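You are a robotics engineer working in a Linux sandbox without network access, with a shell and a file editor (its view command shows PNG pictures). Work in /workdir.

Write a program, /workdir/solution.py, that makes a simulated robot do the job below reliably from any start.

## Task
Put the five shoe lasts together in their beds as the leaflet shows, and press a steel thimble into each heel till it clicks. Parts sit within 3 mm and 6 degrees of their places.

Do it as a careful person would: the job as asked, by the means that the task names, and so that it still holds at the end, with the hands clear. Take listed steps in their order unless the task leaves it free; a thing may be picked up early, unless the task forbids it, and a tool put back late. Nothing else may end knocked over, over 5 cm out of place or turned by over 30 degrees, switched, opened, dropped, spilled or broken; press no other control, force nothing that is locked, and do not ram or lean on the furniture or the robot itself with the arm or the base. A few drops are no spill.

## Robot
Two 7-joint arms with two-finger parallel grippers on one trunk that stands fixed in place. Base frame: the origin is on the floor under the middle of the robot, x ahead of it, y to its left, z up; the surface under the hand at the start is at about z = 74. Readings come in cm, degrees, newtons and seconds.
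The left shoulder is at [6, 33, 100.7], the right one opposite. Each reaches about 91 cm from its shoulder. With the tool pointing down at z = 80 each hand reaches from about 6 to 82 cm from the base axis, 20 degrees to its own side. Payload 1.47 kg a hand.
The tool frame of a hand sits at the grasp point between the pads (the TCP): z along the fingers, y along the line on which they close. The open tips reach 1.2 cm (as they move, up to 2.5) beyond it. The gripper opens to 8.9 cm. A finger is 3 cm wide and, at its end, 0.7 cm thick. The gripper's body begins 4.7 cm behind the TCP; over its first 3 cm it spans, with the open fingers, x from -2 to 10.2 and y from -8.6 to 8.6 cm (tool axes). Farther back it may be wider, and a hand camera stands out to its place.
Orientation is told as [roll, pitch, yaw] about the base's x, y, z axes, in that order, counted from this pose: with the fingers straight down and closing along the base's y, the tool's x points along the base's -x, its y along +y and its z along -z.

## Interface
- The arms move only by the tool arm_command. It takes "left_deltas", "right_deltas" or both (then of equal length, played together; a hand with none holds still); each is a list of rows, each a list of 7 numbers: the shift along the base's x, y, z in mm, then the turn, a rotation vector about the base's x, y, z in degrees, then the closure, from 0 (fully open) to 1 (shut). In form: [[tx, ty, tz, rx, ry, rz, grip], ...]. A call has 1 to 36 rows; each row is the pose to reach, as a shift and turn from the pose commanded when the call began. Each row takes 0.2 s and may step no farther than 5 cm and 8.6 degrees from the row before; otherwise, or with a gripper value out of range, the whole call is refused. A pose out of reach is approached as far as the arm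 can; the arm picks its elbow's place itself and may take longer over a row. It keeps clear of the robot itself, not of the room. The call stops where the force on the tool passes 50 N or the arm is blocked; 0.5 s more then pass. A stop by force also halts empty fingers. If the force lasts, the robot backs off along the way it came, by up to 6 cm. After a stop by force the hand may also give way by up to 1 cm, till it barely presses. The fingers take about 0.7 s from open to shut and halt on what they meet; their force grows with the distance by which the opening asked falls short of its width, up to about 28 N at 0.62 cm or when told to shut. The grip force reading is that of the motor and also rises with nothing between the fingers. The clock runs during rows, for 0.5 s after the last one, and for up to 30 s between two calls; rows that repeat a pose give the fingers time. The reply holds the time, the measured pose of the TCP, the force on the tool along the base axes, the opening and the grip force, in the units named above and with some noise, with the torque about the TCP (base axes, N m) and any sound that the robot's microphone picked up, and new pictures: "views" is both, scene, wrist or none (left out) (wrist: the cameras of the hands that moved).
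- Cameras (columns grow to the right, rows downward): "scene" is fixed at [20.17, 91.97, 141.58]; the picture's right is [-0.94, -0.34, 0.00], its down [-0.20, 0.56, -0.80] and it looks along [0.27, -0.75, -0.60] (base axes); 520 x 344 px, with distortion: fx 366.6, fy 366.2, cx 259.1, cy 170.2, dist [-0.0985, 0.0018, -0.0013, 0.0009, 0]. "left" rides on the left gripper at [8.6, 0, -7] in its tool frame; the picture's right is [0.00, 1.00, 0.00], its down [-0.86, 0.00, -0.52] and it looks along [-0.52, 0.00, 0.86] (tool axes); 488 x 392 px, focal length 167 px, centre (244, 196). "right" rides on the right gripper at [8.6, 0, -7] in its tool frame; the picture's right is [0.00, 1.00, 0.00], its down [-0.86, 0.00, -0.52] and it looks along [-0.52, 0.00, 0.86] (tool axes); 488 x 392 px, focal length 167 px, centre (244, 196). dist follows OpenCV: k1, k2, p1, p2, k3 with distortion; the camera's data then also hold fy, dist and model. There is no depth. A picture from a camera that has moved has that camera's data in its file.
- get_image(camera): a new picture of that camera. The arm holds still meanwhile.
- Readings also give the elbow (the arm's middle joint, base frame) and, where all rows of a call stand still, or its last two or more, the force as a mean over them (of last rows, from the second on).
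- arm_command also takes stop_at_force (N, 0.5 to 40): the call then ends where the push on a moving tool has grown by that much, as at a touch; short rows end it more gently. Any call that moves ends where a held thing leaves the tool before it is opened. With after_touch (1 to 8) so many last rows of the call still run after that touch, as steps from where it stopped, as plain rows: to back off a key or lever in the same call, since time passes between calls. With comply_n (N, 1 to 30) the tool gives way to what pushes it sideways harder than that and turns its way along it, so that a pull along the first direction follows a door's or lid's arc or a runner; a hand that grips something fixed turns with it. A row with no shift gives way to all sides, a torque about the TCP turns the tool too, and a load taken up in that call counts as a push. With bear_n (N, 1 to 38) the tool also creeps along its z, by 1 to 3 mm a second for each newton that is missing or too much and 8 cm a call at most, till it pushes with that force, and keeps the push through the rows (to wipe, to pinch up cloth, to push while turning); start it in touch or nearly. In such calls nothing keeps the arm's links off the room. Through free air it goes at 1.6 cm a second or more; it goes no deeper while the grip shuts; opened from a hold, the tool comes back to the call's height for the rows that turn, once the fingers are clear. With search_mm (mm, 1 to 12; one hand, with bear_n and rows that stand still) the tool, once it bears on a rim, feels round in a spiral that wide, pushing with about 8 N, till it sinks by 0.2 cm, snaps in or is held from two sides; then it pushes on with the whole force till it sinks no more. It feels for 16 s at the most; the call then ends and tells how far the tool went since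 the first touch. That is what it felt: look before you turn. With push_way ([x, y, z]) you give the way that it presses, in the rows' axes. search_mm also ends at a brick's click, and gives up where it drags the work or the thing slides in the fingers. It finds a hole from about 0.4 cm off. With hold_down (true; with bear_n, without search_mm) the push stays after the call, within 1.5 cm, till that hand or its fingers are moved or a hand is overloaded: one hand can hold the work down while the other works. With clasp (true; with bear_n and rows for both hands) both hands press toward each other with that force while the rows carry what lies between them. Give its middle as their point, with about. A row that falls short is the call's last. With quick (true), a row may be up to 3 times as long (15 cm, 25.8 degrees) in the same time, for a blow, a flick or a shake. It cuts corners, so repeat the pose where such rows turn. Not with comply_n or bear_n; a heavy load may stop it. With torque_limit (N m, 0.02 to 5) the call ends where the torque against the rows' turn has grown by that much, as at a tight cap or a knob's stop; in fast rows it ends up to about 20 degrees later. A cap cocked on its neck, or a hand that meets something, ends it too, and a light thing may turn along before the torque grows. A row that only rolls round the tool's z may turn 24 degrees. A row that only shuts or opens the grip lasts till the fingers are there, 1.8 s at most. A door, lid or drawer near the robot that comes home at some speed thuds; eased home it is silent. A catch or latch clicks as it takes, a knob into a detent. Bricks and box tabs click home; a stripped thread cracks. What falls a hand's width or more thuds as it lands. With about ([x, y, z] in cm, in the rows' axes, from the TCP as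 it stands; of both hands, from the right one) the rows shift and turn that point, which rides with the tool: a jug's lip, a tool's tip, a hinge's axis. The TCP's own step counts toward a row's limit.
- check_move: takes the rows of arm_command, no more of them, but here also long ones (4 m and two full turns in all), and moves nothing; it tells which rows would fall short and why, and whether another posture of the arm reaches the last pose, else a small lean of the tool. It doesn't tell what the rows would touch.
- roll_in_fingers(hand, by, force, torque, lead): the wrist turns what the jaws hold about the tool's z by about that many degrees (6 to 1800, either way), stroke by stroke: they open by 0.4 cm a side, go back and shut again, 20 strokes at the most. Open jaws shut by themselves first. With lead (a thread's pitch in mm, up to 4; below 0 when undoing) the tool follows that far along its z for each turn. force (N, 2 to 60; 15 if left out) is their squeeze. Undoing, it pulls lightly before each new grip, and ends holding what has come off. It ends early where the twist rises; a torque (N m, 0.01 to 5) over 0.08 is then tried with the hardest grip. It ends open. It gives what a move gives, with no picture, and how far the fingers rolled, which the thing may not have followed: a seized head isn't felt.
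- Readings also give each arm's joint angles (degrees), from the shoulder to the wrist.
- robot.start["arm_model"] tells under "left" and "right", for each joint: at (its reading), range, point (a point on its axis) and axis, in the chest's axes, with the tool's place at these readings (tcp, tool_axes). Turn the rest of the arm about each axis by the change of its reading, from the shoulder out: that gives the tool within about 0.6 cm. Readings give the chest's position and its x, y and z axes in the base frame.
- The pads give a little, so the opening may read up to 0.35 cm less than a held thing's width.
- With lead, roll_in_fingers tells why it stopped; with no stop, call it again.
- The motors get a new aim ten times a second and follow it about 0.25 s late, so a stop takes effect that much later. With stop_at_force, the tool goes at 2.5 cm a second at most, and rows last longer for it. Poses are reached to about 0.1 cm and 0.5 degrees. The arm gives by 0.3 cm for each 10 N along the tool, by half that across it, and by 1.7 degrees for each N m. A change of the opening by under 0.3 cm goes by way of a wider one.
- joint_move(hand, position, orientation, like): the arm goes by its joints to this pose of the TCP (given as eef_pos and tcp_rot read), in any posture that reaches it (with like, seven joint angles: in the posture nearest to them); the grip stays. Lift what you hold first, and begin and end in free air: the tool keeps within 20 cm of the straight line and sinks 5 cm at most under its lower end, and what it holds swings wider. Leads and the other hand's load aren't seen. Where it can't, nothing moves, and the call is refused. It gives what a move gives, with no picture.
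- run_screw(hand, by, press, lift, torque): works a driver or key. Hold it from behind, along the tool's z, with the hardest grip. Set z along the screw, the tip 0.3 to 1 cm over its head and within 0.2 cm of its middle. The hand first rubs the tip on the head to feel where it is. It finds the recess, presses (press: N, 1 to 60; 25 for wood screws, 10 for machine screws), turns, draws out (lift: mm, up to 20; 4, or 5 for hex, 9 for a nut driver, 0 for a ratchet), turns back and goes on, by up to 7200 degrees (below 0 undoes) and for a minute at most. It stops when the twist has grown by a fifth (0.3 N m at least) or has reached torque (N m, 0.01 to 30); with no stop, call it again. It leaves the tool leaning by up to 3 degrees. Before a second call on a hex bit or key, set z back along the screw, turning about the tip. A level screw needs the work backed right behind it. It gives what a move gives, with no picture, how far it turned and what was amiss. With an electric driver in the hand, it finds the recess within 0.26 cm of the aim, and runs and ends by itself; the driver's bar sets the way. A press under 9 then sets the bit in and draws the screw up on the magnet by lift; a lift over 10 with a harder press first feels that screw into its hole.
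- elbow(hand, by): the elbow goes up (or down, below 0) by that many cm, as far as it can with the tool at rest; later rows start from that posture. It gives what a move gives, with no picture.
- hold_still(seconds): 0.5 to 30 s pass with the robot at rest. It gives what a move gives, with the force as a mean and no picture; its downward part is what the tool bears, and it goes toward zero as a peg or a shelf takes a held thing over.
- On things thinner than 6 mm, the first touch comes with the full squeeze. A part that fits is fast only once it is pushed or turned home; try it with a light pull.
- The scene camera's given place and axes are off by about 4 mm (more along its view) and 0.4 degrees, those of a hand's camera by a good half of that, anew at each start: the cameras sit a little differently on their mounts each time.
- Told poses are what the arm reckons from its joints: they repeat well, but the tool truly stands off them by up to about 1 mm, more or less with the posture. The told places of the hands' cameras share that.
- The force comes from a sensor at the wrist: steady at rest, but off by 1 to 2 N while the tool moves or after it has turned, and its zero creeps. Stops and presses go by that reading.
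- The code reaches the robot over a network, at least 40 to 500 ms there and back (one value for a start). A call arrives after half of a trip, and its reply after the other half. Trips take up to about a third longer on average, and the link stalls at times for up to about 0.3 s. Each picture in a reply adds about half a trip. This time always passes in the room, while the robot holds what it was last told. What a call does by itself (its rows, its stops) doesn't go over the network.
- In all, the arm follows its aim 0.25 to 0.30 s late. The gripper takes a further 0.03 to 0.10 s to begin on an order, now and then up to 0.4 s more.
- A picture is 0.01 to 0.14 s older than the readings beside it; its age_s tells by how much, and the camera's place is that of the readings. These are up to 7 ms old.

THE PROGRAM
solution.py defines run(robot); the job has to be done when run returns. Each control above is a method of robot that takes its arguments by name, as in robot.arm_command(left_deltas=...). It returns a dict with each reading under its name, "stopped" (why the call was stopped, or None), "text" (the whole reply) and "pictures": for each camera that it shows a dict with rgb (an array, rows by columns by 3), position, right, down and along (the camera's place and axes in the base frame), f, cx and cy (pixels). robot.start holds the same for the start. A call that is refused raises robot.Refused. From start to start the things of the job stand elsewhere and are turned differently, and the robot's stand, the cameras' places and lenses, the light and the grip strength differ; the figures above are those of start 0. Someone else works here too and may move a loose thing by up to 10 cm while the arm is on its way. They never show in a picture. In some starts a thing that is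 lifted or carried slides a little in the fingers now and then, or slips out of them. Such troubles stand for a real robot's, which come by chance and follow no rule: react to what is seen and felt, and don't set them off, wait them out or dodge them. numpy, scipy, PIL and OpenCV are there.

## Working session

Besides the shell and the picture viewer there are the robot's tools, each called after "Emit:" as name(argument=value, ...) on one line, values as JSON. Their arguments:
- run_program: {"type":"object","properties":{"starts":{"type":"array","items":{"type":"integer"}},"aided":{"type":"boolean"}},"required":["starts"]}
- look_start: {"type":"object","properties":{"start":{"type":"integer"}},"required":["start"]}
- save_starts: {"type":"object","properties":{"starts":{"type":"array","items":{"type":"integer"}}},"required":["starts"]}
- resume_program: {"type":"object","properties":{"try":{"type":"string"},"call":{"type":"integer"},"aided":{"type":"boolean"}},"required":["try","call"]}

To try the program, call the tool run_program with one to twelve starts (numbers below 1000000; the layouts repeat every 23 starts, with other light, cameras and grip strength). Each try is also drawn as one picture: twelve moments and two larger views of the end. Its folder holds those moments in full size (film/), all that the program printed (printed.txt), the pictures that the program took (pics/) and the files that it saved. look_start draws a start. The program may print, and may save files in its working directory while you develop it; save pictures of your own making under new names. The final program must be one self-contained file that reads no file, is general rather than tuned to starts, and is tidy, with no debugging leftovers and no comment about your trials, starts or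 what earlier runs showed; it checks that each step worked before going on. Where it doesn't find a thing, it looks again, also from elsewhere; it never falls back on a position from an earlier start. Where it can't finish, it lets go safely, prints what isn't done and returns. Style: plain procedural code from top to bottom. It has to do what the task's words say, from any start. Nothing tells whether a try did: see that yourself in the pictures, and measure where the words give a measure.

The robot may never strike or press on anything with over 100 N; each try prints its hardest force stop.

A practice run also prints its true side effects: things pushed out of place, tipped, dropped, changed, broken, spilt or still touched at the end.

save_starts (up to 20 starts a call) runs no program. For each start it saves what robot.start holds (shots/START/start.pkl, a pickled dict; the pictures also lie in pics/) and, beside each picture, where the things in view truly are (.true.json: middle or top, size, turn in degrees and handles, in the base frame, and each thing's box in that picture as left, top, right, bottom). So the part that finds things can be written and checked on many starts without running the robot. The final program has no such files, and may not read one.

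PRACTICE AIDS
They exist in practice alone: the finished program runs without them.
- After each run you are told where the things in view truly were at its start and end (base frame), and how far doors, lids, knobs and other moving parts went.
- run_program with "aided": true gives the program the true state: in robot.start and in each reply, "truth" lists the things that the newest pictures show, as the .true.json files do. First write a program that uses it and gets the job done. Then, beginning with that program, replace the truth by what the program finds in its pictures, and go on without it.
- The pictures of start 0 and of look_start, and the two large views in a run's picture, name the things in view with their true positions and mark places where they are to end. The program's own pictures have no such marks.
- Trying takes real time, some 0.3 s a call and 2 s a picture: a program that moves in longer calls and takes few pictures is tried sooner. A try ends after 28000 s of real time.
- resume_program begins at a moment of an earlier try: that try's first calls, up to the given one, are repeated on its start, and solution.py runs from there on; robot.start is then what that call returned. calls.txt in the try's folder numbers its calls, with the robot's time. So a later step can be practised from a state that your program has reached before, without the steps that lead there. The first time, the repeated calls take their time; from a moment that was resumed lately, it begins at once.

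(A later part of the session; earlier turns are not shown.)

```bash
cd /workdir && wc -l src/*.py && cat mk.sh lg.sh body.py && cat src/a_base.py src/b_arm.py
```

```text
  276 src/a_base.py
  237 src/b_arm.py
  218 src/c_cam.py
  197 src/d_parts.py
   38 src/dev.py
  175 src/e_small.py
  110 src/f_plan.py
  229 src/g_survey.py
  491 src/h_work.py
 1971 total
cat src/[a-z]_*.py > lib.py; cat lib.py src/dev.py body.py > solution.py
#!/bin/sh
# short log
for d in "$@"; do echo "== $d"; grep -v "shot.* \(held\|hover\|put\) \|^hold\|^plate\|^gap\|^check\|the force on the tool changed\|heard snap\|^hole\|^seat\|^press 8\|^ *$" runs/$d/printed.txt | sed "s/{'cost': //; s/'hand': //; s/'opening': //; s/'width': //; s/'square': 'True', //; s/'direct': 'True'}//" | cut -c1-150; done
_new_job=new_job;JOB=[]
def new_job(robot):
    JOB.append(_new_job(Spy(robot)));JOB[0]['tag']='sweep';return JOB[0]
_run=run
def run(robot):
    try:
        _run(robot)
    finally:
        job=JOB[0];dump(job);print(' '*1500)
        print('RESULT',undone(job),[t['tries'] for t in job['things']])
"""Put five shoe lasts together in their beds and press a thimble into each heel.

Lengths are in cm, angles in degrees, forces in N. Poses are 4 x 4 matrices in the base frame.
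Both halves of a last share one frame: origin on the sole under the dovetail, x toward the toe, z up.
A thimble's frame has its origin in its foot and z toward its flange.
"""
import itertools

import cv2
import numpy as np
from scipy.interpolate import CubicSpline
from scipy.ndimage import gaussian_filter1d
from scipy.spatial.transform import Rotation

# ---------------------------------------------------------------- the robot

HANDS = ("left", "right")
OTHER = {"left": "right", "right": "left"}
SIDE = {"left": 1, "right": -1}
SHOULDER = {"left": np.array([6, 33, 100.7]), "right": np.array([6, -33, 100.7])}
UPPER_ARM, FOREARM, WRIST_OFFSET, HAND_LENGTH = 29.77, 35.1, 7.6, 24.68
UPPER_ARM_CRANK, FOREARM_CRANK = 10.16, 12.75
OPEN, EMPTY = 8.9, 0.6
CAMERA_MOUNT = np.array([[0, -0.85627, -0.51653, 8.57],
                         [1, 0, 0, 0],
                         [0, -0.51653, 0.85627, -7.03],
                         [0, 0, 0, 1]])
X, Y, Z = np.eye(3)
POINT_DOWN = np.diag([-1.0, 1, -1, 1])

# ---------------------------------------------------------------- the bench

TABLE = 74.0
BED_FLOOR = TABLE + 1.2
PLATE_TOP = TABLE + 1.7
# The plate is screwed to the bench. Its frame is that of the middle last, and these are given in it.
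PLATE_CORNERS = ((-9.5, -19.4), (10.9, 19.4))
BENCH_CORNERS = ((-23.6, -46.0), (38.0, 64.0))
WALL_Y = -55.0
BED_STEP = (0.265, -7.4, 0)
BED_GROWTH = np.array([0.0422, 0.0268])
BED_OUTLINE = np.array([
    (-6.59, 0.55), (-6.65, -0.26), (-6.35, -1.00), (-5.83, -1.60), (-5.13, -1.94), (-4.40, -2.12),
    (-3.65, -2.20), (-2.91, -2.22), (-2.16, -2.21), (-1.43, -2.15), (-0.70, -2.10), (0.04, -2.09),
    (0.77, -2.14), (1.50, -2.24), (2.22, -2.39), (2.93, -2.61), (3.66, -2.74), (4.41, -2.81),
    (5.16, -2.80), (5.90, -2.73), (6.64, -2.58), (7.36, -2.34), (8.04, -1.99), (8.65, -1.50),
    (9.11, -0.84), (9.14, -0.03), (8.68, 0.60), (8.15, 1.14), (7.54, 1.58), (6.90, 1.96),
    (6.21, 2.26), (5.51, 2.52), (4.78, 2.70), (4.04, 2.79), (3.29, 2.81), (2.54, 2.77),
    (1.81, 2.68), (1.07, 2.60), (0.34, 2.49), (-0.39, 2.40), (-1.13, 2.34), (-1.86, 2.29),
    (-2.59, 2.26), (-3.33, 2.22), (-4.08, 2.19), (-4.83, 2.07), (-5.55, 1.79), (-6.17, 1.30)])
BLOCK_HEIGHT = 1.6
LEAFLET = np.array([(x, y, z) for x, z in [*np.linspace((-0.3, 0), (13.2, 26.5), 9), (19, 0)]
                    for y in np.linspace(21, -21, 12)])

# ---------------------------------------------------------------- the parts

COLOURS = ("yellow", "green", "orange", "blue", "red")  # sizes 21 to 25, beds from left to right
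HUES = (46, 120, 22, 216, 2.5)
WOOD = len(COLOURS)
# Cross-sections of size 23: share of the length, middle y, bottom z, top z, half widths at SECTION_LEVELS.
SECTION_LEVELS = np.array([0, 0.07, 0.25, 0.5, 0.76, 0.94, 1])
SECTIONS = {
    "forepart": np.array([
        [0.000, 0.18, 0.00, 5.18, 1.84, 2.07, 2.15, 1.95, 1.62, 1.32, 1.19],
        [0.056, 0.20, 0.00, 5.39, 1.93, 2.07, 2.18, 2.00, 1.67, 1.36, 1.17],
        [0.206, 0.20, 0.00, 4.55, 2.05, 2.26, 2.37, 2.20, 1.78, 1.29, 0.97],
        [0.362, 0.07, 0.00, 3.45, 2.32, 2.53, 2.63, 2.46, 1.96, 1.38, 1.02],
        [0.539, -0.07, 0.02, 2.50, 2.36, 2.57, 2.63, 2.49, 2.00, 1.30, 0.88],
        [0.717, -0.24, 0.05, 2.09, 2.07, 2.20, 2.26, 2.14, 1.74, 1.21, 0.80],
        [0.858, -0.37, 0.07, 1.84, 1.55, 1.63, 1.66, 1.56, 1.23, 0.82, 0.50],
        [0.953, -0.45, 0.08, 1.53, 0.89, 0.91, 0.94, 0.87, 0.69, 0.41, 0.21],
        [0.997, -0.43, 0.07, 1.15, 0.36, 0.39, 0.37, 0.34, 0.28, 0.18, 0.06],
        [1.008, -0.42, 0.07, 0.99, 0.19, 0.19, 0.19, 0.16, 0.13, 0.08, 0.03]]),
    "heel": np.array([
        [-1.005, 0.00, 0.00, 5.52, 0.25, 0.33, 0.38, 0.35, 0.24, 0.10, 0.05],
        [-0.996, 0.00, 0.00, 5.54, 0.44, 0.50, 0.53, 0.49, 0.36, 0.29, 0.25],
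        [-0.948, 0.00, 0.00, 5.58, 0.96, 1.05, 1.12, 1.05, 0.87, 0.69, 0.64],
        [-0.852, 0.00, 0.00, 5.60, 1.45, 1.56, 1.67, 1.51, 1.23, 1.04, 0.95],
        [-0.702, 0.00, 0.00, 5.60, 1.74, 1.88, 1.96, 1.81, 1.52, 1.26, 1.15],
        [-0.495, 0.00, 0.00, 5.60, 1.84, 1.99, 2.07, 1.91, 1.60, 1.31, 1.19],
        [-0.250, 0.07, 0.00, 5.60, 1.84, 1.98, 2.07, 1.91, 1.62, 1.32, 1.20],
        [0.000, 0.19, 0.00, 5.60, 1.84, 2.05, 2.14, 1.95, 1.63, 1.33, 1.22]])}
LENGTH_SHARE = {"forepart": 0.58, "heel": 0.42}
TONGUE_DEPTH = 0.73
HEEL_HEIGHT = 5.6
HOLE_FROM_BACK = 2.58
THIMBLE_LENGTH, THIMBLE_RADIUS, FLANGE_RADIUS, FLANGE_THICKNESS, BORE_RADIUS = 2.8, 0.6, 0.8, 0.2, 0.42
# Centre of mass, and the directions that point down when the thing is at rest, upright first.
CENTRES = {"forepart": (3.25, 0.05, 1.7), "heel": (-3.08, 0.04, 2.64), "thimble": (0, 0, 1.5)}
RESTS = {
    "forepart": ((0, 0, -1), (0.36, 0.73, 0.58), (0.19, -0.83, 0.52), (0.44, 0, 0.9), (-0.92, 0.39, 0),
                 (-0.88, -0.48, 0)),
    "heel": ((0, 0, -1), (-0.08, 0.98, 0.19), (0.03, -0.98, 0.19), (1, 0, 0), (0, 0, 1)),
    "thimble": ((0, 0, -1), (1, 0, -0.08), (0, 0, 1))}
SAFE_LEAN = {"forepart": 36, "heel": 24, "thimble": 0}  # from which the thing settles upright by itself
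# Ways to grip size 23: the point between the pads, the line on which they close, the width there,
# how far the fingers reach below the point, and a cost.
GRIPS = {
    "forepart": (((3.3, 0.05, 1.3), Y, 5.3, 0.6, 0), ((1.5, 0.2, 2.6), Y, 4.5, 0.6, 15)),
    "heel": (((-2.6, 0.05, 1.5), Y, 4.35, 0.7, 0), ((-2.6, 0.05, 3.2), Y, 3.85, 0.7, 12),
             ((-3.2, 0, 3), X, 6.45, 1.2, 5), ((-2.6, 0.05, 2.8), Z, 5.6, 1.2, 30)),
    "thimble": (((0, 0, 2.7), Y, 1.6, 1.1, 0), ((0, 0, 2.7), Y, 1.6, 0.6, 8), ((0, 0, 1.4), Y, 1.4, 0.45, 10))}


# ---------------------------------------------------------------- geometry

def norm(v):
    return np.linalg.norm(v, axis=-1)


def unit(v):
    return v / np.maximum(norm(v), 1e-9)[..., None]


def dot(a, b):
    return (a * b).sum(-1)


def across(v, axis):
    """The share of v that is square to the axis."""
    return v - dot(v, axis)[..., None] * axis


def angle_about(a, b, axis):
    return np.degrees(np.arctan2(dot(np.cross(a, b), axis), dot(a, b)))


def angle_between(a, b):
    return np.degrees(np.arccos(np.clip(dot(unit(a), unit(b)), -1, 1)))


def shift(v):
    v = np.asarray(v, float)
    pose = np.tile(np.eye(4), v.shape[:-1] + (1, 1))
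    pose[..., :3, 3] = v
    return pose


def turn(vector):
    vector = np.asarray(vector, float)
    pose = shift(0 * vector)
    matrices = Rotation.from_rotvec(vector.reshape(-1, 3), degrees=True).as_matrix()
    pose[..., :3, :3] = matrices.reshape(vector.shape + (3,))
    return pose


def turn_onto(a, b):
    """The least turn that takes the direction a onto b."""
    axis = np.cross(a, b)
    return turn((unit(axis) if norm(axis) > 1e-6 else X) * angle_between(a, b))


def turn_between(a, b):
    """The rotation vector, in base axes, from pose a to pose b."""
    return Rotation.from_matrix(b[:3, :3] @ a[:3, :3].T).as_rotvec(degrees=True)


def about(point, rotation):
    return shift(point) @ rotation @ shift(-np.asarray(point))


def place_of(pose):
    return pose[..., :3, 3]


def apply(pose, points):
    return np.asarray(points) @ pose[:3, :3].T + pose[:3, 3]


def apply_each(poses, points):
    return points @ np.swapaxes(poses[..., :3, :3], -1, -2) + place_of(poses)[..., None, :]


def at_height(xy, z):
    xy = np.asarray(xy, float)
    return np.concatenate([xy, np.zeros(xy.shape[:-1] + (1,)) + np.asarray(z)[..., None]], -1)


def grid(*axes):
    return np.stack(np.meshgrid(*axes, indexing="ij"), -1)


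def box_corners(low, high):
    return np.array(list(itertools.product(*zip(low, high))), float)


def outline_normals(outline):
    tangent = unit(np.roll(outline, -1, -2) - np.roll(outline, 1, -2))
    return np.stack([tangent[..., 1], -tangent[..., 0]], -1)


# ---------------------------------------------------------------- shapes

def last_lofts(kind, size):
    """Rings of points, in order along x, for the body and, on a forepart, the tongue."""
    table = SECTIONS[kind]
    x = np.outer(table[:, 0], np.ones(7)) * (21 + size) / 1.5 * LENGTH_SHARE[kind]
    z = table[:, 2:3] + (table[:, 3:4] - table[:, 2:3]) * SECTION_LEVELS
    flanks = []
    for side in (1, -1):
        flank = np.stack([x, (table[:, 1:2] + side * table[:, 4:]) * (5.2 + 0.15 * size) / 5.5, z], -1)
        for axis in (0, 1):
            count = flank.shape[axis]
            spline = CubicSpline(np.arange(count), flank, axis=axis, bc_type="natural")
            flank = spline(np.arange(0, count - 0.9, 0.5))
        flanks.append(flank[:, ::side])
    lofts = [np.concatenate(flanks, 1)]
    if kind == "forepart":
        heights = (0.37, 2.3, 4.5, 4.7, 4.7, 4.5, 2.3, 0.37)
        widths = (1, 1, 1, 0.2, -0.2, -1, -1, -1)
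        lofts.append(np.array([[(depth, half * w, h) for w, h in zip(widths, heights)]
                               for depth, half in ((-TONGUE_DEPTH, 0.59), (0, 0.33))]))
    return lofts


def circle(radius, z, count=24):
    angles = np.linspace(0, 2 * np.pi, count, endpoint=False)
    return at_height(radius * np.stack([np.cos(angles), np.sin(angles)], -1), z)


def thimble_lofts():
    neck = THIMBLE_LENGTH - FLANGE_THICKNESS
    return [np.array([circle(THIMBLE_RADIUS, 0), circle(THIMBLE_RADIUS, neck)]),
            np.array([circle(FLANGE_RADIUS, neck), circle(FLANGE_RADIUS, THIMBLE_LENGTH)])]


def mesh_edges(lofts):
    """One row for each directed edge: its two corners, its own face and the face across it."""
    faces, first = [], 0
    for loft in lofts:
        index = first + np.arange(loft[..., 0].size).reshape(loft.shape[:2])
        beside = np.roll(index, -1, 1)
        faces += list(np.stack([index[:-1], beside[:-1], beside[1:], index[1:]], -1).reshape(-1, 4))
        faces += [index[0, ::-1], index[-1]]
        first += index.size
    owner = {edge: i for i, face in enumerate(faces) for edge in zip(face, np.roll(face, -1))}
    return np.array([(a, b, face, owner[b, a]) for (a, b), face in owner.items()])


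def new_thing(kind, size=None):
    """A forepart, heel or thimble whose pose is not known yet."""
    centre = np.array(CENTRES[kind], float)
    if kind == "thimble":
        name, size, lofts = "thimble", None, thimble_lofts()
    else:
        name, lofts = f"{COLOURS[size]} {kind}", last_lofts(kind, size)
        centre[0] *= (21 + size) / 23
    pieces = [lofts[0][:8], lofts[0][7:], lofts[1]] if kind == "forepart" else lofts
    return {"name": name, "kind": kind, "size": size, "centre": centre, "pose": None, "last_seen": None,
            "failed": [], "tries": 0, **dict.fromkeys(("seated", "plugged", "clicked", "doubted", "missing"), False),
            "points": np.concatenate([loft.reshape(-1, 3) for loft in lofts]),
            "edges": mesh_edges(lofts), "pieces": [piece.reshape(-1, 3) for piece in pieces]}


def hole_mouth(heel):
    return np.array([heel["points"][:, 0].min() + HOLE_FROM_BACK, 0, HEEL_HEIGHT])


def centre_of(thing):
    return apply(thing["pose"], thing["centre"])


def bed_pose(job, size):
    return job["plate"] @ shift(np.multiply(BED_STEP, size - 2))


def bed_outlines():
    return np.array([BED_OUTLINE * (1 + BED_GROWTH * k) + np.multiply(BED_STEP[:2], k) for k in range(-2, 3)])


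def depth_within(job, corners, points):
    """How far the points lie inside a rectangle of the plate's frame."""
    local = apply(np.linalg.inv(job["plate"]), points)[..., :2]
    return np.minimum(local - corners[0], corners[1] - local).min(-1)


# ---------------------------------------------------------------- kinematics, with the elbow up

def solve_arm(hand, poses):
    """For tool poses: joint angles, the reach to spare (below 0 if out of reach), elbow and wrist."""
    axis, shoulder = poses[..., :3, 2], SHOULDER[hand]
    hand_root = place_of(poses) - HAND_LENGTH * axis
    outward = unit(across((hand_root - shoulder) * (1, 1, 0), axis))
    for _ in range(14):
        wrist = hand_root - WRIST_OFFSET * outward
        span, ahead = norm(wrist - shoulder), unit(wrist - shoulder)
        above = unit(across(Z, ahead))
        dip = np.arccos(np.clip((span ** 2 + FOREARM ** 2 - UPPER_ARM ** 2) / (2 * span * FOREARM), -1, 1))
        dip = dip[..., None]
        roll_dip = dip + np.radians(FOREARM_CRANK)
        forearm = np.cos(roll_dip) * ahead - np.sin(roll_dip) * above
        outward = unit(outward + unit(across(forearm, axis)))
    elbow = wrist - FOREARM * (np.cos(dip) * ahead - np.sin(dip) * above)
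    heading = unit(ahead * (1, 1, 0))
    hinge, sign = np.cross(Z, heading), -SIDE[hand]
    joints = np.stack([
        sign * angle_about(X, heading, Z),
        angle_about(Z, elbow - shoulder, hinge) - UPPER_ARM_CRANK,
        0 * span,
        angle_about(elbow - shoulder, wrist - elbow, hinge) + UPPER_ARM_CRANK + FOREARM_CRANK,
        sign * angle_about(hinge, np.cross(forearm, axis), forearm),
        angle_between(forearm, axis),
        sign * angle_about(outward, poses[..., :3, 0], axis)], -1)
    usable = ((abs(joints[..., 6]) < 167) & (abs(joints[..., 5] - 72) < 54) & (abs(joints[..., 4]) < 120)
              & (angle_between(outward, across(forearm, axis)) < 3) & (span > 21))
    return joints, np.where(usable, UPPER_ARM + FOREARM - 0.5 - span, -10), elbow, wrist


def pose_of_joints(hand, joints):
    """The tool poses for rows of joint angles."""
    q = np.moveaxis(np.asarray(joints, float), -1, 0)[..., None]
    sign = -SIDE[hand]
    return (shift(SHOULDER[hand]) @ turn(sign * q[0] * Z) @ turn(q[1] * Y) @ turn(sign * q[2] * Z)
            @ shift(apply(turn(UPPER_ARM_CRANK * Y), UPPER_ARM * Z)) @ turn(q[3] * Y)
            @ shift(apply(turn(-FOREARM_CRANK * Y), FOREARM * Z)) @ turn(sign * q[4] * Z) @ turn(q[5] * Y)
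            @ shift((-WRIST_OFFSET, 0, HAND_LENGTH)) @ turn((sign * q[6] + 180) * Z))


def upright_tool(place, yaw):
    return shift(place) @ turn(yaw * Z) @ POINT_DOWN


# ---------------------------------------------------------------- clearance

def tip_reach(gap):
    """How far the fingertips stand beyond the TCP at this opening."""
    return np.sqrt(5.47 ** 2 - (gap / 2 - 0.95) ** 2) - 3.0


def hand_balls(gap):
    """Balls (x, y, z, radius) that cover the hand, in the tool frame. All but the fingers' are padded."""
    tip, half = tip_reach(gap), gap / 2
    balls = [(9.4, 0, -8.4, 2.4), (7, 0, -10, 1.6), (5, 0, -11.5, 1.6), (-4, 0, -9.3, 3), (-4, 0, -11.5, 3)]
    balls += [(0, 0, z, 5.2) for z in (-13.5, -17, -21, -25)]
    for side in (1, -1):
        balls += [(x, side * (half + 0.35), tip - 0.33, 0.37) for x in (-1.2, -0.6, 0, 0.6, 1.2)]
        balls += [(x, side * (half + 0.58), tip - up, 0.65) for x in (-1, 0, 1) for up in (1.3, 2.2, 3.1, 4)]
        balls += [(0, side * (half + 0.6), tip - 5.4, 1.4), (0, side * (3.8 + 0.4 * gap), tip - 6.9, 1.7)]
        balls += [(0, side * y, z, r) for y in (1, 3) for z, r in ((-7, 2.5), (-10, 3.6))]
    return np.array(balls)


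def solid(pose, points, pad=0.0):
    """A convex obstacle round the points: its bounding planes and its bounding ball."""
    normals = unit(np.array([n for n in itertools.product((-3, -1, 0, 1, 3), repeat=3)
                             if 3 in np.abs(n) and (0 in n or 1 not in np.abs(n))], float)) @ pose[:3, :3].T
    points = apply(pose, points)
    middle = (points.min(0) + points.max(0)) / 2
    return normals, (points @ normals.T).max(0) + pad, middle, norm(points - middle).max() + pad


def half_space(point, normal):
    return normal[None], np.array([dot(point, normal)]), point, np.inf


def obstacles(job, hand, without=()):
    """Everything that this hand must keep off, but for the things named. Bench and plate come first."""
    plate, (low, high) = job["plate"], PLATE_CORNERS
    found = [half_space(TABLE * Z, Z), solid(plate, box_corners((*low, -2), (*high, PLATE_TOP - BED_FLOOR))),
             half_space(apply(plate, WALL_Y * Y), plate[:3, 1]), solid(job["leaflet"], LEAFLET, 0.3), *job["clutter"]]
    for thing in job["things"]:
        if thing["pose"] is not None and not any(thing is other for other in without):
            found += [solid(thing["pose"], piece) for piece in thing["pieces"]]
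    if hand:
        found.append(solid(park_pose(OTHER[hand]), box_corners((-30, -9, -32), (11, 9, 18)), 1.0))
    return found


def ball_clearance(solids, centres, radii):
    """The least distance, up to 3 cm, from each row of balls to the solids."""
    radii = np.broadcast_to(radii, centres.shape[:-1]).ravel()
    flat = centres.reshape(-1, 3)
    squares = dot(flat, flat)
    least = np.full(len(flat), 3.0)
    for normals, offsets, middle, size in solids:
        near = np.flatnonzero(squares - 2 * flat @ middle + middle @ middle < (size + radii + 3) ** 2)
        if len(near):
            least[near] = np.minimum(least[near], (flat[near] @ normals.T - offsets).max(1) - radii[near])
    return least.reshape(centres.shape[:-1]).min(-1)


def hand_clearance(solids, poses, gap, load=None):
    """The clearance of the hand and its load (points in the tool frame) at each of the tool poses."""
    balls = hand_balls(gap)
    if load is not None:
        balls = np.concatenate([balls, np.c_[load, np.full(len(load), 0.3)]])
    return ball_clearance(solids, apply_each(poses, balls[:, :3]), balls[:, 3])


def arm_clearance(solids, elbow, wrist):
    return ball_clearance(solids, np.stack([wrist, (wrist + elbow) / 2, elbow], -2), (8, 9, 10.5))


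def clearance(solids, hand, poses, gap, load=None):
    return np.minimum(hand_clearance(solids, poses, gap, load), arm_clearance(solids, *solve_arm(hand, poses)[2:]))


# ---------------------------------------------------------------- moving

def note(job, reply):
    job["readings"].update({key: value for key, value in reply.items() if key != "pictures"})
    job["clicks"] += any(sound in str(reply.get("heard")) for sound in ("snap", "click"))
    return reply


def told_pose(job, hand):
    pose = shift(job["readings"][f"{hand}_eef_pos"])
    pose[:3, :3] = Rotation.from_euler("xyz", job["readings"][f"{hand}_tcp_rot"], degrees=True).as_matrix()
    return pose @ POINT_DOWN


def tool_pose(job, hand):
    return shift(job["arm_offset"][hand] + job["tool_offset"][hand]) @ told_pose(job, hand)


def finger_gap(job, hand):
    return float(np.clip(job["readings"][f"{hand}_finger_gap"], 0, OPEN))


def send(job, hand, steps, **options):
    """Play rows of (shift, turn) with the present grip."""
    rows = [[float(v) for v in (*np.multiply(step[:3], 10), *step[3:], job["closure"][hand])] for step in steps]
    return note(job, job["robot"].arm_command(**{f"{hand}_deltas": rows}, **options))


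def move_by(job, hand, way, rotation=(0, 0, 0), speed=12.0, **options):
    """A straight move that starts and ends softly."""
    count = int(np.clip(np.ceil(max(norm(way) / (0.2 * speed), norm(rotation) / 4)), 1, 34))
    shares = (1 - np.cos(np.pi * np.arange(1, count + 1) / count)) / 2
    return send(job, hand, np.outer(np.r_[shares, 1, 1], np.r_[way, rotation]), **options)


def move_to(job, hand, goal, **options):
    here = tool_pose(job, hand)
    return move_by(job, hand, place_of(goal) - place_of(here), turn_between(here, goal), **options)


def set_gap(job, hand, gap):
    job["closure"][hand] = float(np.clip(1 - gap / OPEN, 0, 1))
    return send(job, hand, np.zeros((1, 6)))


def drawn_back(hand, pose, distance):
    """The pose raised, and pulled in as far as the arm's reach asks."""
    inward = unit((SHOULDER[hand] - place_of(pose)) * (1, 1, 0))
    poses = shift(distance * (Z + np.outer(np.linspace(0, 1, 11), inward))) @ pose
    return poses[np.argmax(solve_arm(hand, poses)[1] > 0.3)]


def routes(job, hand, goal, load, without):
    """Yields routes of poses to the goal, lowest first: by how much they lack room, the poses and their joints."""
    solids, tall_things = obstacles(job, hand, without), [half_space((TABLE + HEEL_HEIGHT - 0.6) * Z, Z)]
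    here, gap = tool_pose(job, hand), finger_gap(job, hand)
    for rises in sorted(itertools.product((0, 3, 7, 11, 16), repeat=2), key=sum):
        route = np.array([drawn_back(hand, pose, rise) for pose, rise in zip((here, goal), rises) if rise] + [goal])
        joints, spare, _, _ = solve_arm(hand, route)
        if spare.min() > -0.3:
            stations = np.r_[[job["readings"][f"{hand}_joint angles"]], joints]
            poses = pose_of_joints(hand, np.concatenate([np.linspace(a, b, 50) for a, b in zip(stations, stations[1:])]))
            yield max(lack_of_room(clearance(solids, hand, poses, gap, load), poses, 0.8),
                      lack_of_room(clearance(tall_things, hand, poses, gap, load), poses, 0.4)), route, joints


def lack_of_room(room, poses, slope):
    """By how much a path falls short of room. It may have less only as it rises from its start or sinks to its end."""
    needs = [room[end] - 0.3 + slope * norm(across(place_of(poses) - place_of(poses[end]), Z)) for end in (0, -1)]
    return (np.minimum(np.minimum(*needs), 1.5) - room).max()


def travel(job, hand, goal, load=None, without=()):
    """Go to a pose in free air by the joints, on the lowest clear route. Tells whether it got there."""
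    gap = finger_gap(job, hand)
    for _ in range(3):
        least, stations = 1.0, []
        for lack, route, joints in routes(job, hand, goal, load, without):
            if lack < least:
                least, stations = lack, list(zip(route, joints))
            if lack <= 0:
                break
        if least > 0: say("ROUTE", least, place_of(tool_pose(job, hand)), place_of(goal))
        if stations and all(swing(job, hand, *station) and finger_gap(job, hand) > gap - 1 for station in stations):
            return True
        if finger_gap(job, hand) < gap - 1:
            break
        move_to(job, hand, drawn_back(hand, tool_pose(job, hand), 3), stop_at_force=10)
    return False


def swing(job, hand, goal, like):
    place = place_of(goal) - job["arm_offset"][hand] - job["tool_offset"][hand]
    angles = Rotation.from_matrix((goal @ POINT_DOWN)[:3, :3]).as_euler("xyz", degrees=True)
    try:
        note(job, job["robot"].joint_move(hand=hand, position=place.tolist(), orientation=angles.tolist(),
                                          like=like.tolist()))
    except job["robot"].Refused:
        return False
    return norm(place_of(tool_pose(job, hand)) - place_of(goal)) < 1.0


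def park_pose(hand):
    return upright_tool(SHOULDER[hand] + (29, 0, 14), 180)


def park(job, hand):
    goal = park_pose(hand)
    return norm(place_of(tool_pose(job, hand)) - place_of(goal)) < 1.0 or travel(job, hand, goal)


def go(job, hand, goal, load=None, without=()):
    """Travel with the other arm out of the way."""
    return park(job, OTHER[hand]) and travel(job, hand, goal, load, without)
```

```bash
cd /workdir && cat src/c_cam.py src/d_parts.py
```

```text
# ---------------------------------------------------------------- pictures

def chroma(image):
    red, green, blue = np.moveaxis(image, -1, 0)
    return np.stack([red - (green + blue) / 2, (green - blue) * 0.866], -1)


def hue_axis(hue):
    return np.array([np.cos(np.radians(hue)), np.sin(np.radians(hue))], np.float32)


def white_balanced(rgb):
    """The picture scaled so that its commonest tint, that of the bench, is a mid grey."""
    image = rgb.astype(np.float32)
    samples = image[:300:3, ::3].reshape(-1, 3) + 1
    samples = samples[(samples.min(1) > 0.62 * samples.max(1)) & (samples.mean(1) > 0.6 * samples.mean())]
    tints = samples / samples.mean(1, keepdims=True)
    white = np.median(tints, 0)
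    for _ in range(3):
        apart = abs(tints - white).max(1)
        white = np.median(tints[apart <= np.median(apart)], 0)
    return image * (150 / np.median(samples.mean(1)) / white).astype(np.float32)


def colour_labels(image):
    """For each pixel the index of its part colour, WOOD, or -1."""
    hue, saturation, value = cv2.split(cv2.cvtColor(cv2.GaussianBlur(image, (0, 0), 0.7), cv2.COLOR_RGB2HSV))
    labels = np.full(hue.shape, -1, np.int8)
    bands = ((WOOD, 22, 90, 0.25), (0, 40, 62, 0.42), (1, 90, 160, 0.2), (2, 13, 28, 0.55), (3, 195, 235, 0.36),
             (4, -12, 12, 0.42))
    for label, low, high, least in bands:
        labels[((hue - low) % 360 < high - low) & (saturation > least) & (saturation * value > 12)] = label
    return labels


def make_view(job, hand, picture):
    camera = shift(picture["position"])
    axes = np.array([picture["right"], picture["down"], picture["along"]], float).T
    camera[:3, :3] = Rotation.from_matrix(axes).as_matrix()
    image = white_balanced(picture["rgb"])
    view = {"hand": hand, "told": camera, "image": image, "labels": colour_labels(image),
            "focal": picture["f"], "middle": np.array([picture["cx"], picture["cy"]]) - 0.5,
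            "gap": finger_gap(job, hand)}
    locate_view(job, view)
    return view


def camera_pose(view, arm_offset, mount_error):
    return shift(arm_offset) @ view["told"] @ shift(mount_error[:3]) @ turn(mount_error[3:])


def locate_view(job, view):
    """Apply the calibration to a view, and mark the pixels that its own hand hides."""
    hand = view["hand"]
    view["camera"] = camera_pose(view, job["arm_offset"][hand], job["mount_error"][hand])
    view["tool"] = shift(job["arm_offset"][hand]) @ view["told"] @ np.linalg.inv(CAMERA_MOUNT)
    tip, half = tip_reach(view["gap"]), view["gap"] / 2
    finger = box_corners((-1.55, half, tip - 4.6), (1.55, half + 1.25, tip - 0.9))
    finger = np.r_[finger, box_corners((-1.55, half, tip - 1), (1.55, half + 0.7, tip))]
    link = np.r_[box_corners((-1.4, half, tip - 6.5), (1.4, half + 1.4, tip - 4)),
                 box_corners((-1, 1, -7), (1, 5 + 0.45 * view["gap"], tip - 5.8))]
    body = box_corners((-2, -5.2, -7.5), (2.1, 5.2, -4.6))
    fingers = [finger, link, finger * (1, -1, 1), link * (1, -1, 1)]
    view["palm"] = grown(silhouette(view, view["tool"], [body]), 2)
    view["hidden"] = grown(silhouette(view, view["tool"], fingers), 2) | view["palm"]


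def look(job, hand):
    view = make_view(job, hand, job["robot"].get_image(camera=hand)["pictures"][hand])
    job["tool_offset"][hand] += place_of(view["tool"]) - place_of(tool_pose(job, hand))
    return view


def project(view, points, camera=None):
    camera = view["camera"] if camera is None else camera
    local = (points - place_of(camera)) @ camera[:3, :3]
    return local[..., :2] / np.maximum(local[..., 2:], 0.3) * view["focal"] + view["middle"]


def back_project(view, pixel, z):
    """Where the ray through a pixel meets the level z."""
    ray = view["camera"][:3, :3] @ np.r_[(pixel - view["middle"]) / view["focal"], 1]
    eye = place_of(view["camera"])
    return eye + ray * (z - eye[2]) / min(ray[2], -1e-3)


def sample(channel, pixels):
    """The channel's values at a 2-D array of pixels; NaN outside the picture."""
    return cv2.remap(channel, pixels.astype(np.float32), None, cv2.INTER_LINEAR, borderValue=(np.nan,) * 4)


def masked(channel, hidden):
    return np.where(hidden, np.nan, channel).astype(np.float32)


def grown(mask, pixels):
    return cv2.dilate(mask.astype(np.uint8), np.ones((2 * pixels + 1,) * 2, np.uint8)) > 0


def silhouette(view, pose, pieces):
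    mask = np.zeros(view["labels"].shape, np.uint8)
    for piece in pieces:
        points = apply(pose, piece)
        points = points[(points - place_of(view["camera"])) @ view["camera"][:3, 2] > 0.3]
        if len(points):
            pixels = np.round(project(view, points).clip(-6000, 6000) * 4).astype(np.int32)
            cv2.fillConvexPoly(mask, cv2.convexHull(pixels), 1, shift=2)
    return mask > 0


def find_edges(channel, pixels, normals, reach, brightness=None):
    """Along each normal the place where the channel falls most steeply, and by how much it falls.

    A change of brightness, which is sharper than one of colour, counts where it goes with the fall."""
    steps = np.arange(-reach - 2, reach + 2.01, 0.25)
    lines = pixels[:, None] + steps[:, None] * normals[:, None]
    profiles = sample(channel, lines)
    seen = np.isfinite(profiles).all(1)
    profiles = np.nan_to_num(profiles)
    slope = -gaussian_filter1d(profiles, 3, axis=1, order=1, mode="nearest")
    if brightness is not None:
        change = gaussian_filter1d(np.nan_to_num(sample(brightness, lines)), 3, axis=1, order=1, mode="nearest")
        slope = np.sqrt(np.maximum(slope, 0) * (abs(slope) + 0.7 * abs(change)))
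    row, peak = np.arange(len(pixels)), slope[:, 8:-8].argmax(1) + 8
    before, top, after = slope[row, peak - 1], slope[row, peak], slope[row, peak + 1]
    offset = steps[peak] + 0.25 * np.clip((before - after) / (2 * (before - 2 * top + after) - 1e-6), -1, 1)
    fall = (profiles[row, peak - 8] - profiles[row, peak + 8]) * (top >= np.maximum(before, after))
    return pixels + offset[:, None] * normals, np.where(seen, fall, np.nan)


def robust_step(misfit, values, spread, scale):
    """One Gauss-Newton step that discounts misfits beyond the scale and keeps values within their spread."""
    errors = misfit(values)
    slopes = np.stack([(misfit(values + 1e-3 * step) - errors) * 1e3 for step in np.eye(len(values))], -1)
    prior = 0.25 / np.square(spread)
    step = np.zeros(len(values))
    for _ in range(3):
        weighted = slopes.T / (1 + ((errors + slopes @ step) / scale) ** 2)
        step = -np.linalg.solve(weighted @ slopes + np.diag(prior), weighted @ errors + prior * values)
    return values + step


def top_down(views, channels, points):
    """The channels of all views sampled at a 2-D array of points; NaN where a view does not see them."""
    return np.array([sample(masked(channel, view["hidden"]), project(view, points))
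                     for view, channel in zip(views, channels)])


def mean_seen(values, axis=0):
    return np.nansum(values, axis) / np.maximum(np.isfinite(values).sum(axis), 1)


# ---------------------------------------------------------------- the plate, and calibrating on it

def find_plate(views):
    """The plate's rough pose from the pattern of its five wooden beds, or None."""
    cell = 0.25
    xs, ys = np.arange(20, 100, cell), np.arange(-60, 60, cell)
    wood = top_down(views, [view["labels"] == WOOD for view in views], at_height(grid(xs, ys), PLATE_TOP))
    wood = mean_seen(wood).astype(np.float32)
    best, pose = 0.6, None
    for yaw in np.arange(-20, 21, 2):
        pattern = np.zeros((104, 168), np.float32)
        outlines = apply(turn(yaw * Z), at_height(bed_outlines(), 0))[..., 1::-1] / cell + (84, 52)
        cv2.fillPoly(pattern, list(np.round(outlines).astype(np.int32)), 1)
        _, score, _, (column, row) = cv2.minMaxLoc(cv2.matchTemplate(wood, pattern, cv2.TM_CCOEFF_NORMED))
        if score > best:
            best, pose = score, shift((xs[row + 52], ys[column + 84], BED_FLOOR)) @ turn(yaw * Z)
    return pose


def bed_edges(view, camera, plate, reach):
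    """Points of the beds' outlines (plate frame), where the picture shows them, and their normals there."""
    outlines = bed_outlines()
    points, outward = outlines.reshape(-1, 2), outline_normals(outlines).reshape(-1, 2)
    eye = apply(np.linalg.inv(plate), place_of(camera))
    points = at_height(points, (PLATE_TOP - BED_FLOOR) * (dot(eye[:2] - points, outward) > 0))
    pixels = project(view, apply(plate, points), camera)
    normals = -outline_normals(pixels.reshape(outlines.shape)).reshape(-1, 2)
    light = view["image"] if reach > 2 else view["image"] ** 2 / 300
    covered = view["hidden"] | ((view["labels"] >= 0) & (view["labels"] != WOOD))
    found, fall = find_edges(masked(light[..., 0] - light[..., 2], covered), pixels, normals, reach)
    good = fall > 12
    return points[good], found[good], normals[good]


def calibrate(job, views):
    """Fit the plate's pose, each camera's seat on its mount and each arm's offset to the beds' outlines."""
    rough = job["plate"]

    def plate_at(values):
        return shift((*values[:2], 0)) @ rough @ turn(values[2] * Z)

    def camera_at(values, view):
        own = values[3:].reshape(2, 9)[HANDS.index(view["hand"])]
        return camera_pose(view, own[:3], own[3:])

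    def misfit(values):
        plate = plate_at(values)
        return np.concatenate([dot(project(view, apply(plate, points), camera_at(values, view)) - found, normals)
                               for view, (points, found, normals) in zip(views, edges)])

    values = np.zeros(21)
    spread = np.r_[2, 2, 3, np.tile([0.05, 0.05, 0.02, 0.3, 0.3, 0.5, 0.3, 0.3, 0.3], 2)]
    for reach in (7, 5, 4, 3, 2, 1.5, 1.5):
        edges = [bed_edges(view, camera_at(values, view), plate_at(values), reach) for view in views]
        values = robust_step(misfit, values, spread, reach / 4)
    errors = abs(misfit(values))
    if len(errors) < 300 or np.median(errors) > 0.45:
        return False
    job["plate"] = plate_at(values)
    for hand, own in zip(HANDS, values[3:].reshape(2, 9)):
        job["arm_offset"][hand], job["mount_error"][hand] = own[:3], own[3:]
    for view in views:
        locate_view(job, view)
    return True


# ---------------------------------------------------------------- finding the halves of the lasts

REACHES = (8, 6, 4, 3, 2, 1.5, 1.5)  # pixels within which the rounds of a fit look for edges


def contour(view, thing, pose):
    """Points of the thing (its own frame) along its outline in a picture, their pixels and outward normals."""
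    edges, pixels = thing["edges"], project(view, apply(pose, thing["points"]))
    a, b = pixels[edges[:, 0]], pixels[edges[:, 1]]
    facing = np.bincount(edges[:, 2], a[:, 0] * b[:, 1] - a[:, 1] * b[:, 0]) < 0
    rim = edges[facing[edges[:, 2]] & ~facing[edges[:, 3]], :2]
    a, b = pixels[rim[:, 0]], pixels[rim[:, 1]]
    ends = np.cumsum(np.r_[0, norm(b - a)])
    stops = np.arange(0.5, ends[-1], max(2.0, ends[-1] / 250))
    i = np.searchsorted(ends, stops) - 1
    share = ((stops - ends[i]) / norm(b - a)[i])[:, None]
    points = thing["points"][rim[i, 0]] * (1 - share) + thing["points"][rim[i, 1]] * share
    pixels, normals = project(view, apply(pose, points)), unit(b - a)[i, ::-1] * (-1, 1)
    beside = ((pixels + 0.3 * normals) @ (1, 1j))[:, None]
    outer = abs(np.angle((b @ (1, 1j) - beside) / (a @ (1, 1j) - beside)).sum(1)) < 3
    return points[outer], pixels[outer], normals[outer]


def part_view(job, thing, view):
    """The view with the masks and channels that show this part, blanked where something else may cover it."""
    def channels(image, choosiness):
        tint = chroma(image)
        colour = np.maximum(tint @ axis - choosiness * abs(tint @ (axis[::-1] * (-1, 1))), -3)
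        return masked(colour, blind), image.min(2)

    labels, axis = view["labels"], hue_axis(HUES[thing["size"]])
    others = ((labels >= 0) & (labels != WOOD) & (labels != thing["size"])).astype(np.uint8)
    blind = view["hidden"] | (cv2.morphologyEx(others, cv2.MORPH_OPEN, np.ones((3, 3))) > 0)
    for mate in job["things"]:
        if mate is not thing and mate["size"] == thing["size"] and mate["pose"] is not None:
            blind = blind | silhouette(view, mate["pose"], mate["pieces"])
    bench = bench_points(job, 2, TABLE).reshape(-1, 3)
    unsure = blind | ~silhouette(view, np.eye(4), [bench]) | silhouette(view, job["leaflet"], [LEAFLET])
    if COLOURS[thing["size"]] == "orange":  # its highlights have the colour of wood
        unsure |= (labels == WOOD) & grown(labels == thing["size"], 8)
    light = view["image"] ** 2 / 150
    return dict(view, unsure=unsure, own=(labels == thing["size"]) & ~unsure,
                dark=masked(-light.max(2), view["hidden"]), coarse=channels(view["image"], 1), fine=channels(light, 0))


def hole_edges(view, heel, pose, reach):
    """Points round a heel's hole, where the picture shows them, their normals and contrast."""
    points = hole_mouth(heel) + circle(THIMBLE_RADIUS, 0)
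    pixels = project(view, apply(pose, points))
    normals = -outline_normals(pixels)
    found, fall = find_edges(view["dark"], pixels, normals, reach)
    return points, found, normals, fall


def outline_edges(job, view, thing, pose, reach):
    """The outline's points that are in sight, where the picture shows them, their normals and contrast."""
    points, pixels, normals = contour(view, thing, pose)
    if len(points) == 0:
        return points, pixels, normals, np.zeros(0)
    colour, brightness = view["coarse" if reach > 2 else "fine"]
    found, fall = find_edges(colour, pixels + 0.4 * normals, normals, reach, brightness)
    edges = [points, found, normals, fall]
    eye = apply(np.linalg.inv(pose), place_of(view["camera"]))
    if thing["kind"] == "heel" and not thing["plugged"] and unit(eye - hole_mouth(thing))[2] > 0.35:
        edges = [np.concatenate(pair) for pair in zip(edges, hole_edges(view, thing, pose, reach))]
    world = apply(pose, edges[0])
    seen = np.isfinite(edges[3]) & ((world[:, 2] > PLATE_TOP) | (depth_within(job, PLATE_CORNERS, world) < 0))
    return [values[seen] for values in edges]


def fit_outline(job, thing, views, start, spread, frame=None, reaches=REACHES):
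    """The pose that fits the outlines best, and the share of them that it fits.

    It may leave the start by about the spread: three shifts and three turns in the given frame."""
    frame = shift(apply(start, thing["centre"])) if frame is None else frame
    local = np.linalg.inv(frame) @ start

    def pose_at(values):
        return frame @ shift(values[:3]) @ turn(values[3:]) @ local

    def misfit(values):
        pose = pose_at(values)
        return np.concatenate([dot(project(view, apply(pose, points)) - found, normals)[fall > 8]
                               for view, (points, found, normals, fall) in zip(views, edges)])

    values = np.zeros(6)
    for reach in reaches:
        edges = [outline_edges(job, view, thing, pose_at(values), reach) for view in views]
        values = robust_step(misfit, values, spread, reach / 3)
    return pose_at(values), (abs(misfit(values)) < 0.8).sum() / max(sum(len(e[0]) for e in edges), 40)


def overlap(view, thing, pose):
    """How well the silhouette matches the colour patch, and the shift in pixels that would centre it."""
    shape = silhouette(view, pose, thing["pieces"]) & ~view["unsure"]
    both = np.count_nonzero(shape & view["own"])
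    if both == 0:
        return 0, np.zeros(2)
    drawn, seen = (cv2.moments(mask.astype(np.uint8), True) for mask in (shape, view["own"]))
    apart = [seen[key] / seen["m00"] - drawn[key] / drawn["m00"] for key in ("m10", "m01")]
    return both / (drawn["m00"] + seen["m00"] - both), np.array(apart)


def patch_at(view, spot):
    """The view cut down to the colour patch that lies at a spot of the bench."""
    corners = project(view, spot + box_corners((-6, -6, -2), (6, 6, 5)))
    left, top = np.clip(corners.min(0), 0, np.subtract(view["own"].shape[::-1], 2)).astype(int)
    right, bottom = np.maximum(corners.max(0), (left + 2, top + 2)).astype(int)
    cut = dict(view, middle=view["middle"] - (left, top),
               **{key: view[key][top:bottom, left:right] for key in ("labels", "own", "unsure")})
    _, patches = cv2.connectedComponents(cut["own"].astype(np.uint8))
    core = silhouette(cut, shift(spot), [box_corners((-1, -1, -1), (1, 1, 1))])
    return dict(cut, own=np.isin(patches, patches[core & cut["own"]]))


def best_views(views, spot, count):
    """The views that show a spot most fully and from nearest by."""
    def worth(view):
        pixels = project(view, spot + circle(3, 0, 12))
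        return np.mean(sample(view["hidden"].astype(np.float32), pixels[None]) == 0) ** 3 / norm(
            place_of(view["camera"]) - spot)

    return [view for view in sorted(views, key=worth, reverse=True)[:count] if worth(view) > 0.004]


def floor_at(job, spot):
    return PLATE_TOP if depth_within(job, PLATE_CORNERS, at_height(spot[:2], 0)) > 0 else TABLE


def resting_pose(job, thing, rest, yaw, spot):
    pose = turn(yaw * Z) @ turn_onto(np.array(rest, float), -Z)
    lift = floor_at(job, spot) - apply(pose, thing["points"])[:, 2].min()
    return shift(at_height((spot - apply(pose, thing["centre"]))[:2], lift)) @ pose


def bench_points(job, cell, z, near=None, radius=0):
    """A grid of points at the level z, over the bench or round a spot."""
    low, high = apply(job["plate"], at_height(BENCH_CORNERS, 0)) if near is None else (near - radius, near + radius)
    return at_height(grid(np.arange(low[0], high[0], cell), np.arange(low[1], high[1], cell)), z)


def colour_spots(job, views):
    """The middles of the patches where most views agree on the part's colour, largest first."""
    points = bench_points(job, 0.4, TABLE + 2)
    votes = np.array([sample(masked(view["own"], view["unsure"]), project(view, points)) for view in views])
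    count, patches, stats, _ = cv2.connectedComponentsWithStats((mean_seen(votes) > 0.6).astype(np.uint8))
    order = sorted(range(1, count), key=lambda i: -stats[i, cv2.CC_STAT_AREA])
    spots = [points[patches == i].mean(0) for i in order if stats[i, cv2.CC_STAT_AREA] > 25]
    return [spot for spot in spots if ball_clearance([solid(job["leaflet"], LEAFLET)], spot[None], 0) > 0][:4]


def poses_at(job, thing, views, spot, rests):
    """The likeliest resting poses of a part at a spot."""
    patches = [patch_at(view, spot) for view in views[:3]]
    ranked = []
    for rest, yaw in itertools.product(rests, range(0, 360, 20)):
        pose = resting_pose(job, thing, rest, yaw, spot)
        for patch in patches[1::-1]:
            middle = apply(pose, thing["centre"])
            aim = project(patch, middle) + overlap(patch, thing, pose)[1]
            pose = resting_pose(job, thing, rest, yaw, back_project(patch, aim, middle[2]))
        ranked.append((np.mean([overlap(patch, thing, pose)[0] for patch in patches]), pose))
    return [pose for score, pose in sorted(ranked, key=lambda entry: -entry[0])[:2 + len(rests)] if score > 0.5]


def tilt_of(pose):
    return angle_between(pose[..., :3, 2], Z)


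def settle_on(job, thing, views, start, level):
    """Fit from a starting pose, level on the bench or freely. Gives the fit's quality and the pose."""
    views = best_views(views, apply(start, thing["centre"]), 4)
    if not views:
        return 0, start
    pose, share = fit_outline(job, thing, views, start, (2, 2, 0.01, 0.01, 0.01, 20) if level else (1, 1, 1, 15, 15, 15))
    cover = np.mean([overlap(patch_at(view, apply(pose, thing["centre"])), thing, pose)[0] for view in views])
    return min(share, 2 * cover - 0.8), pose


def find_part(job, thing, views):
    """The pose of a part in these views, or None."""
    views = [part_view(job, thing, view) for view in views]
    fits = [(0.6, None)]
    if thing["pose"] is not None:
        level = tilt_of(thing["pose"]) < 1 and abs(place_of(thing["pose"])[2] - TABLE) < 0.3
        fits.append(settle_on(job, thing, views, thing["pose"], level))
    for rests in (RESTS[thing["kind"]][:1], RESTS[thing["kind"]]):
        if max(quality for quality, _ in fits) > 0.8:
            break
        for spot in colour_spots(job, views):
            nearest = best_views(views, spot, 3)
            for start in poses_at(job, thing, nearest, spot, rests) if nearest else ():
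                fits.append(settle_on(job, thing, views, start, len(rests) == 1))
    thing["quality"] = sorted(quality for quality, _ in fits)[::-1]
    return max(fits, key=lambda fit: fit[0])[1]
```

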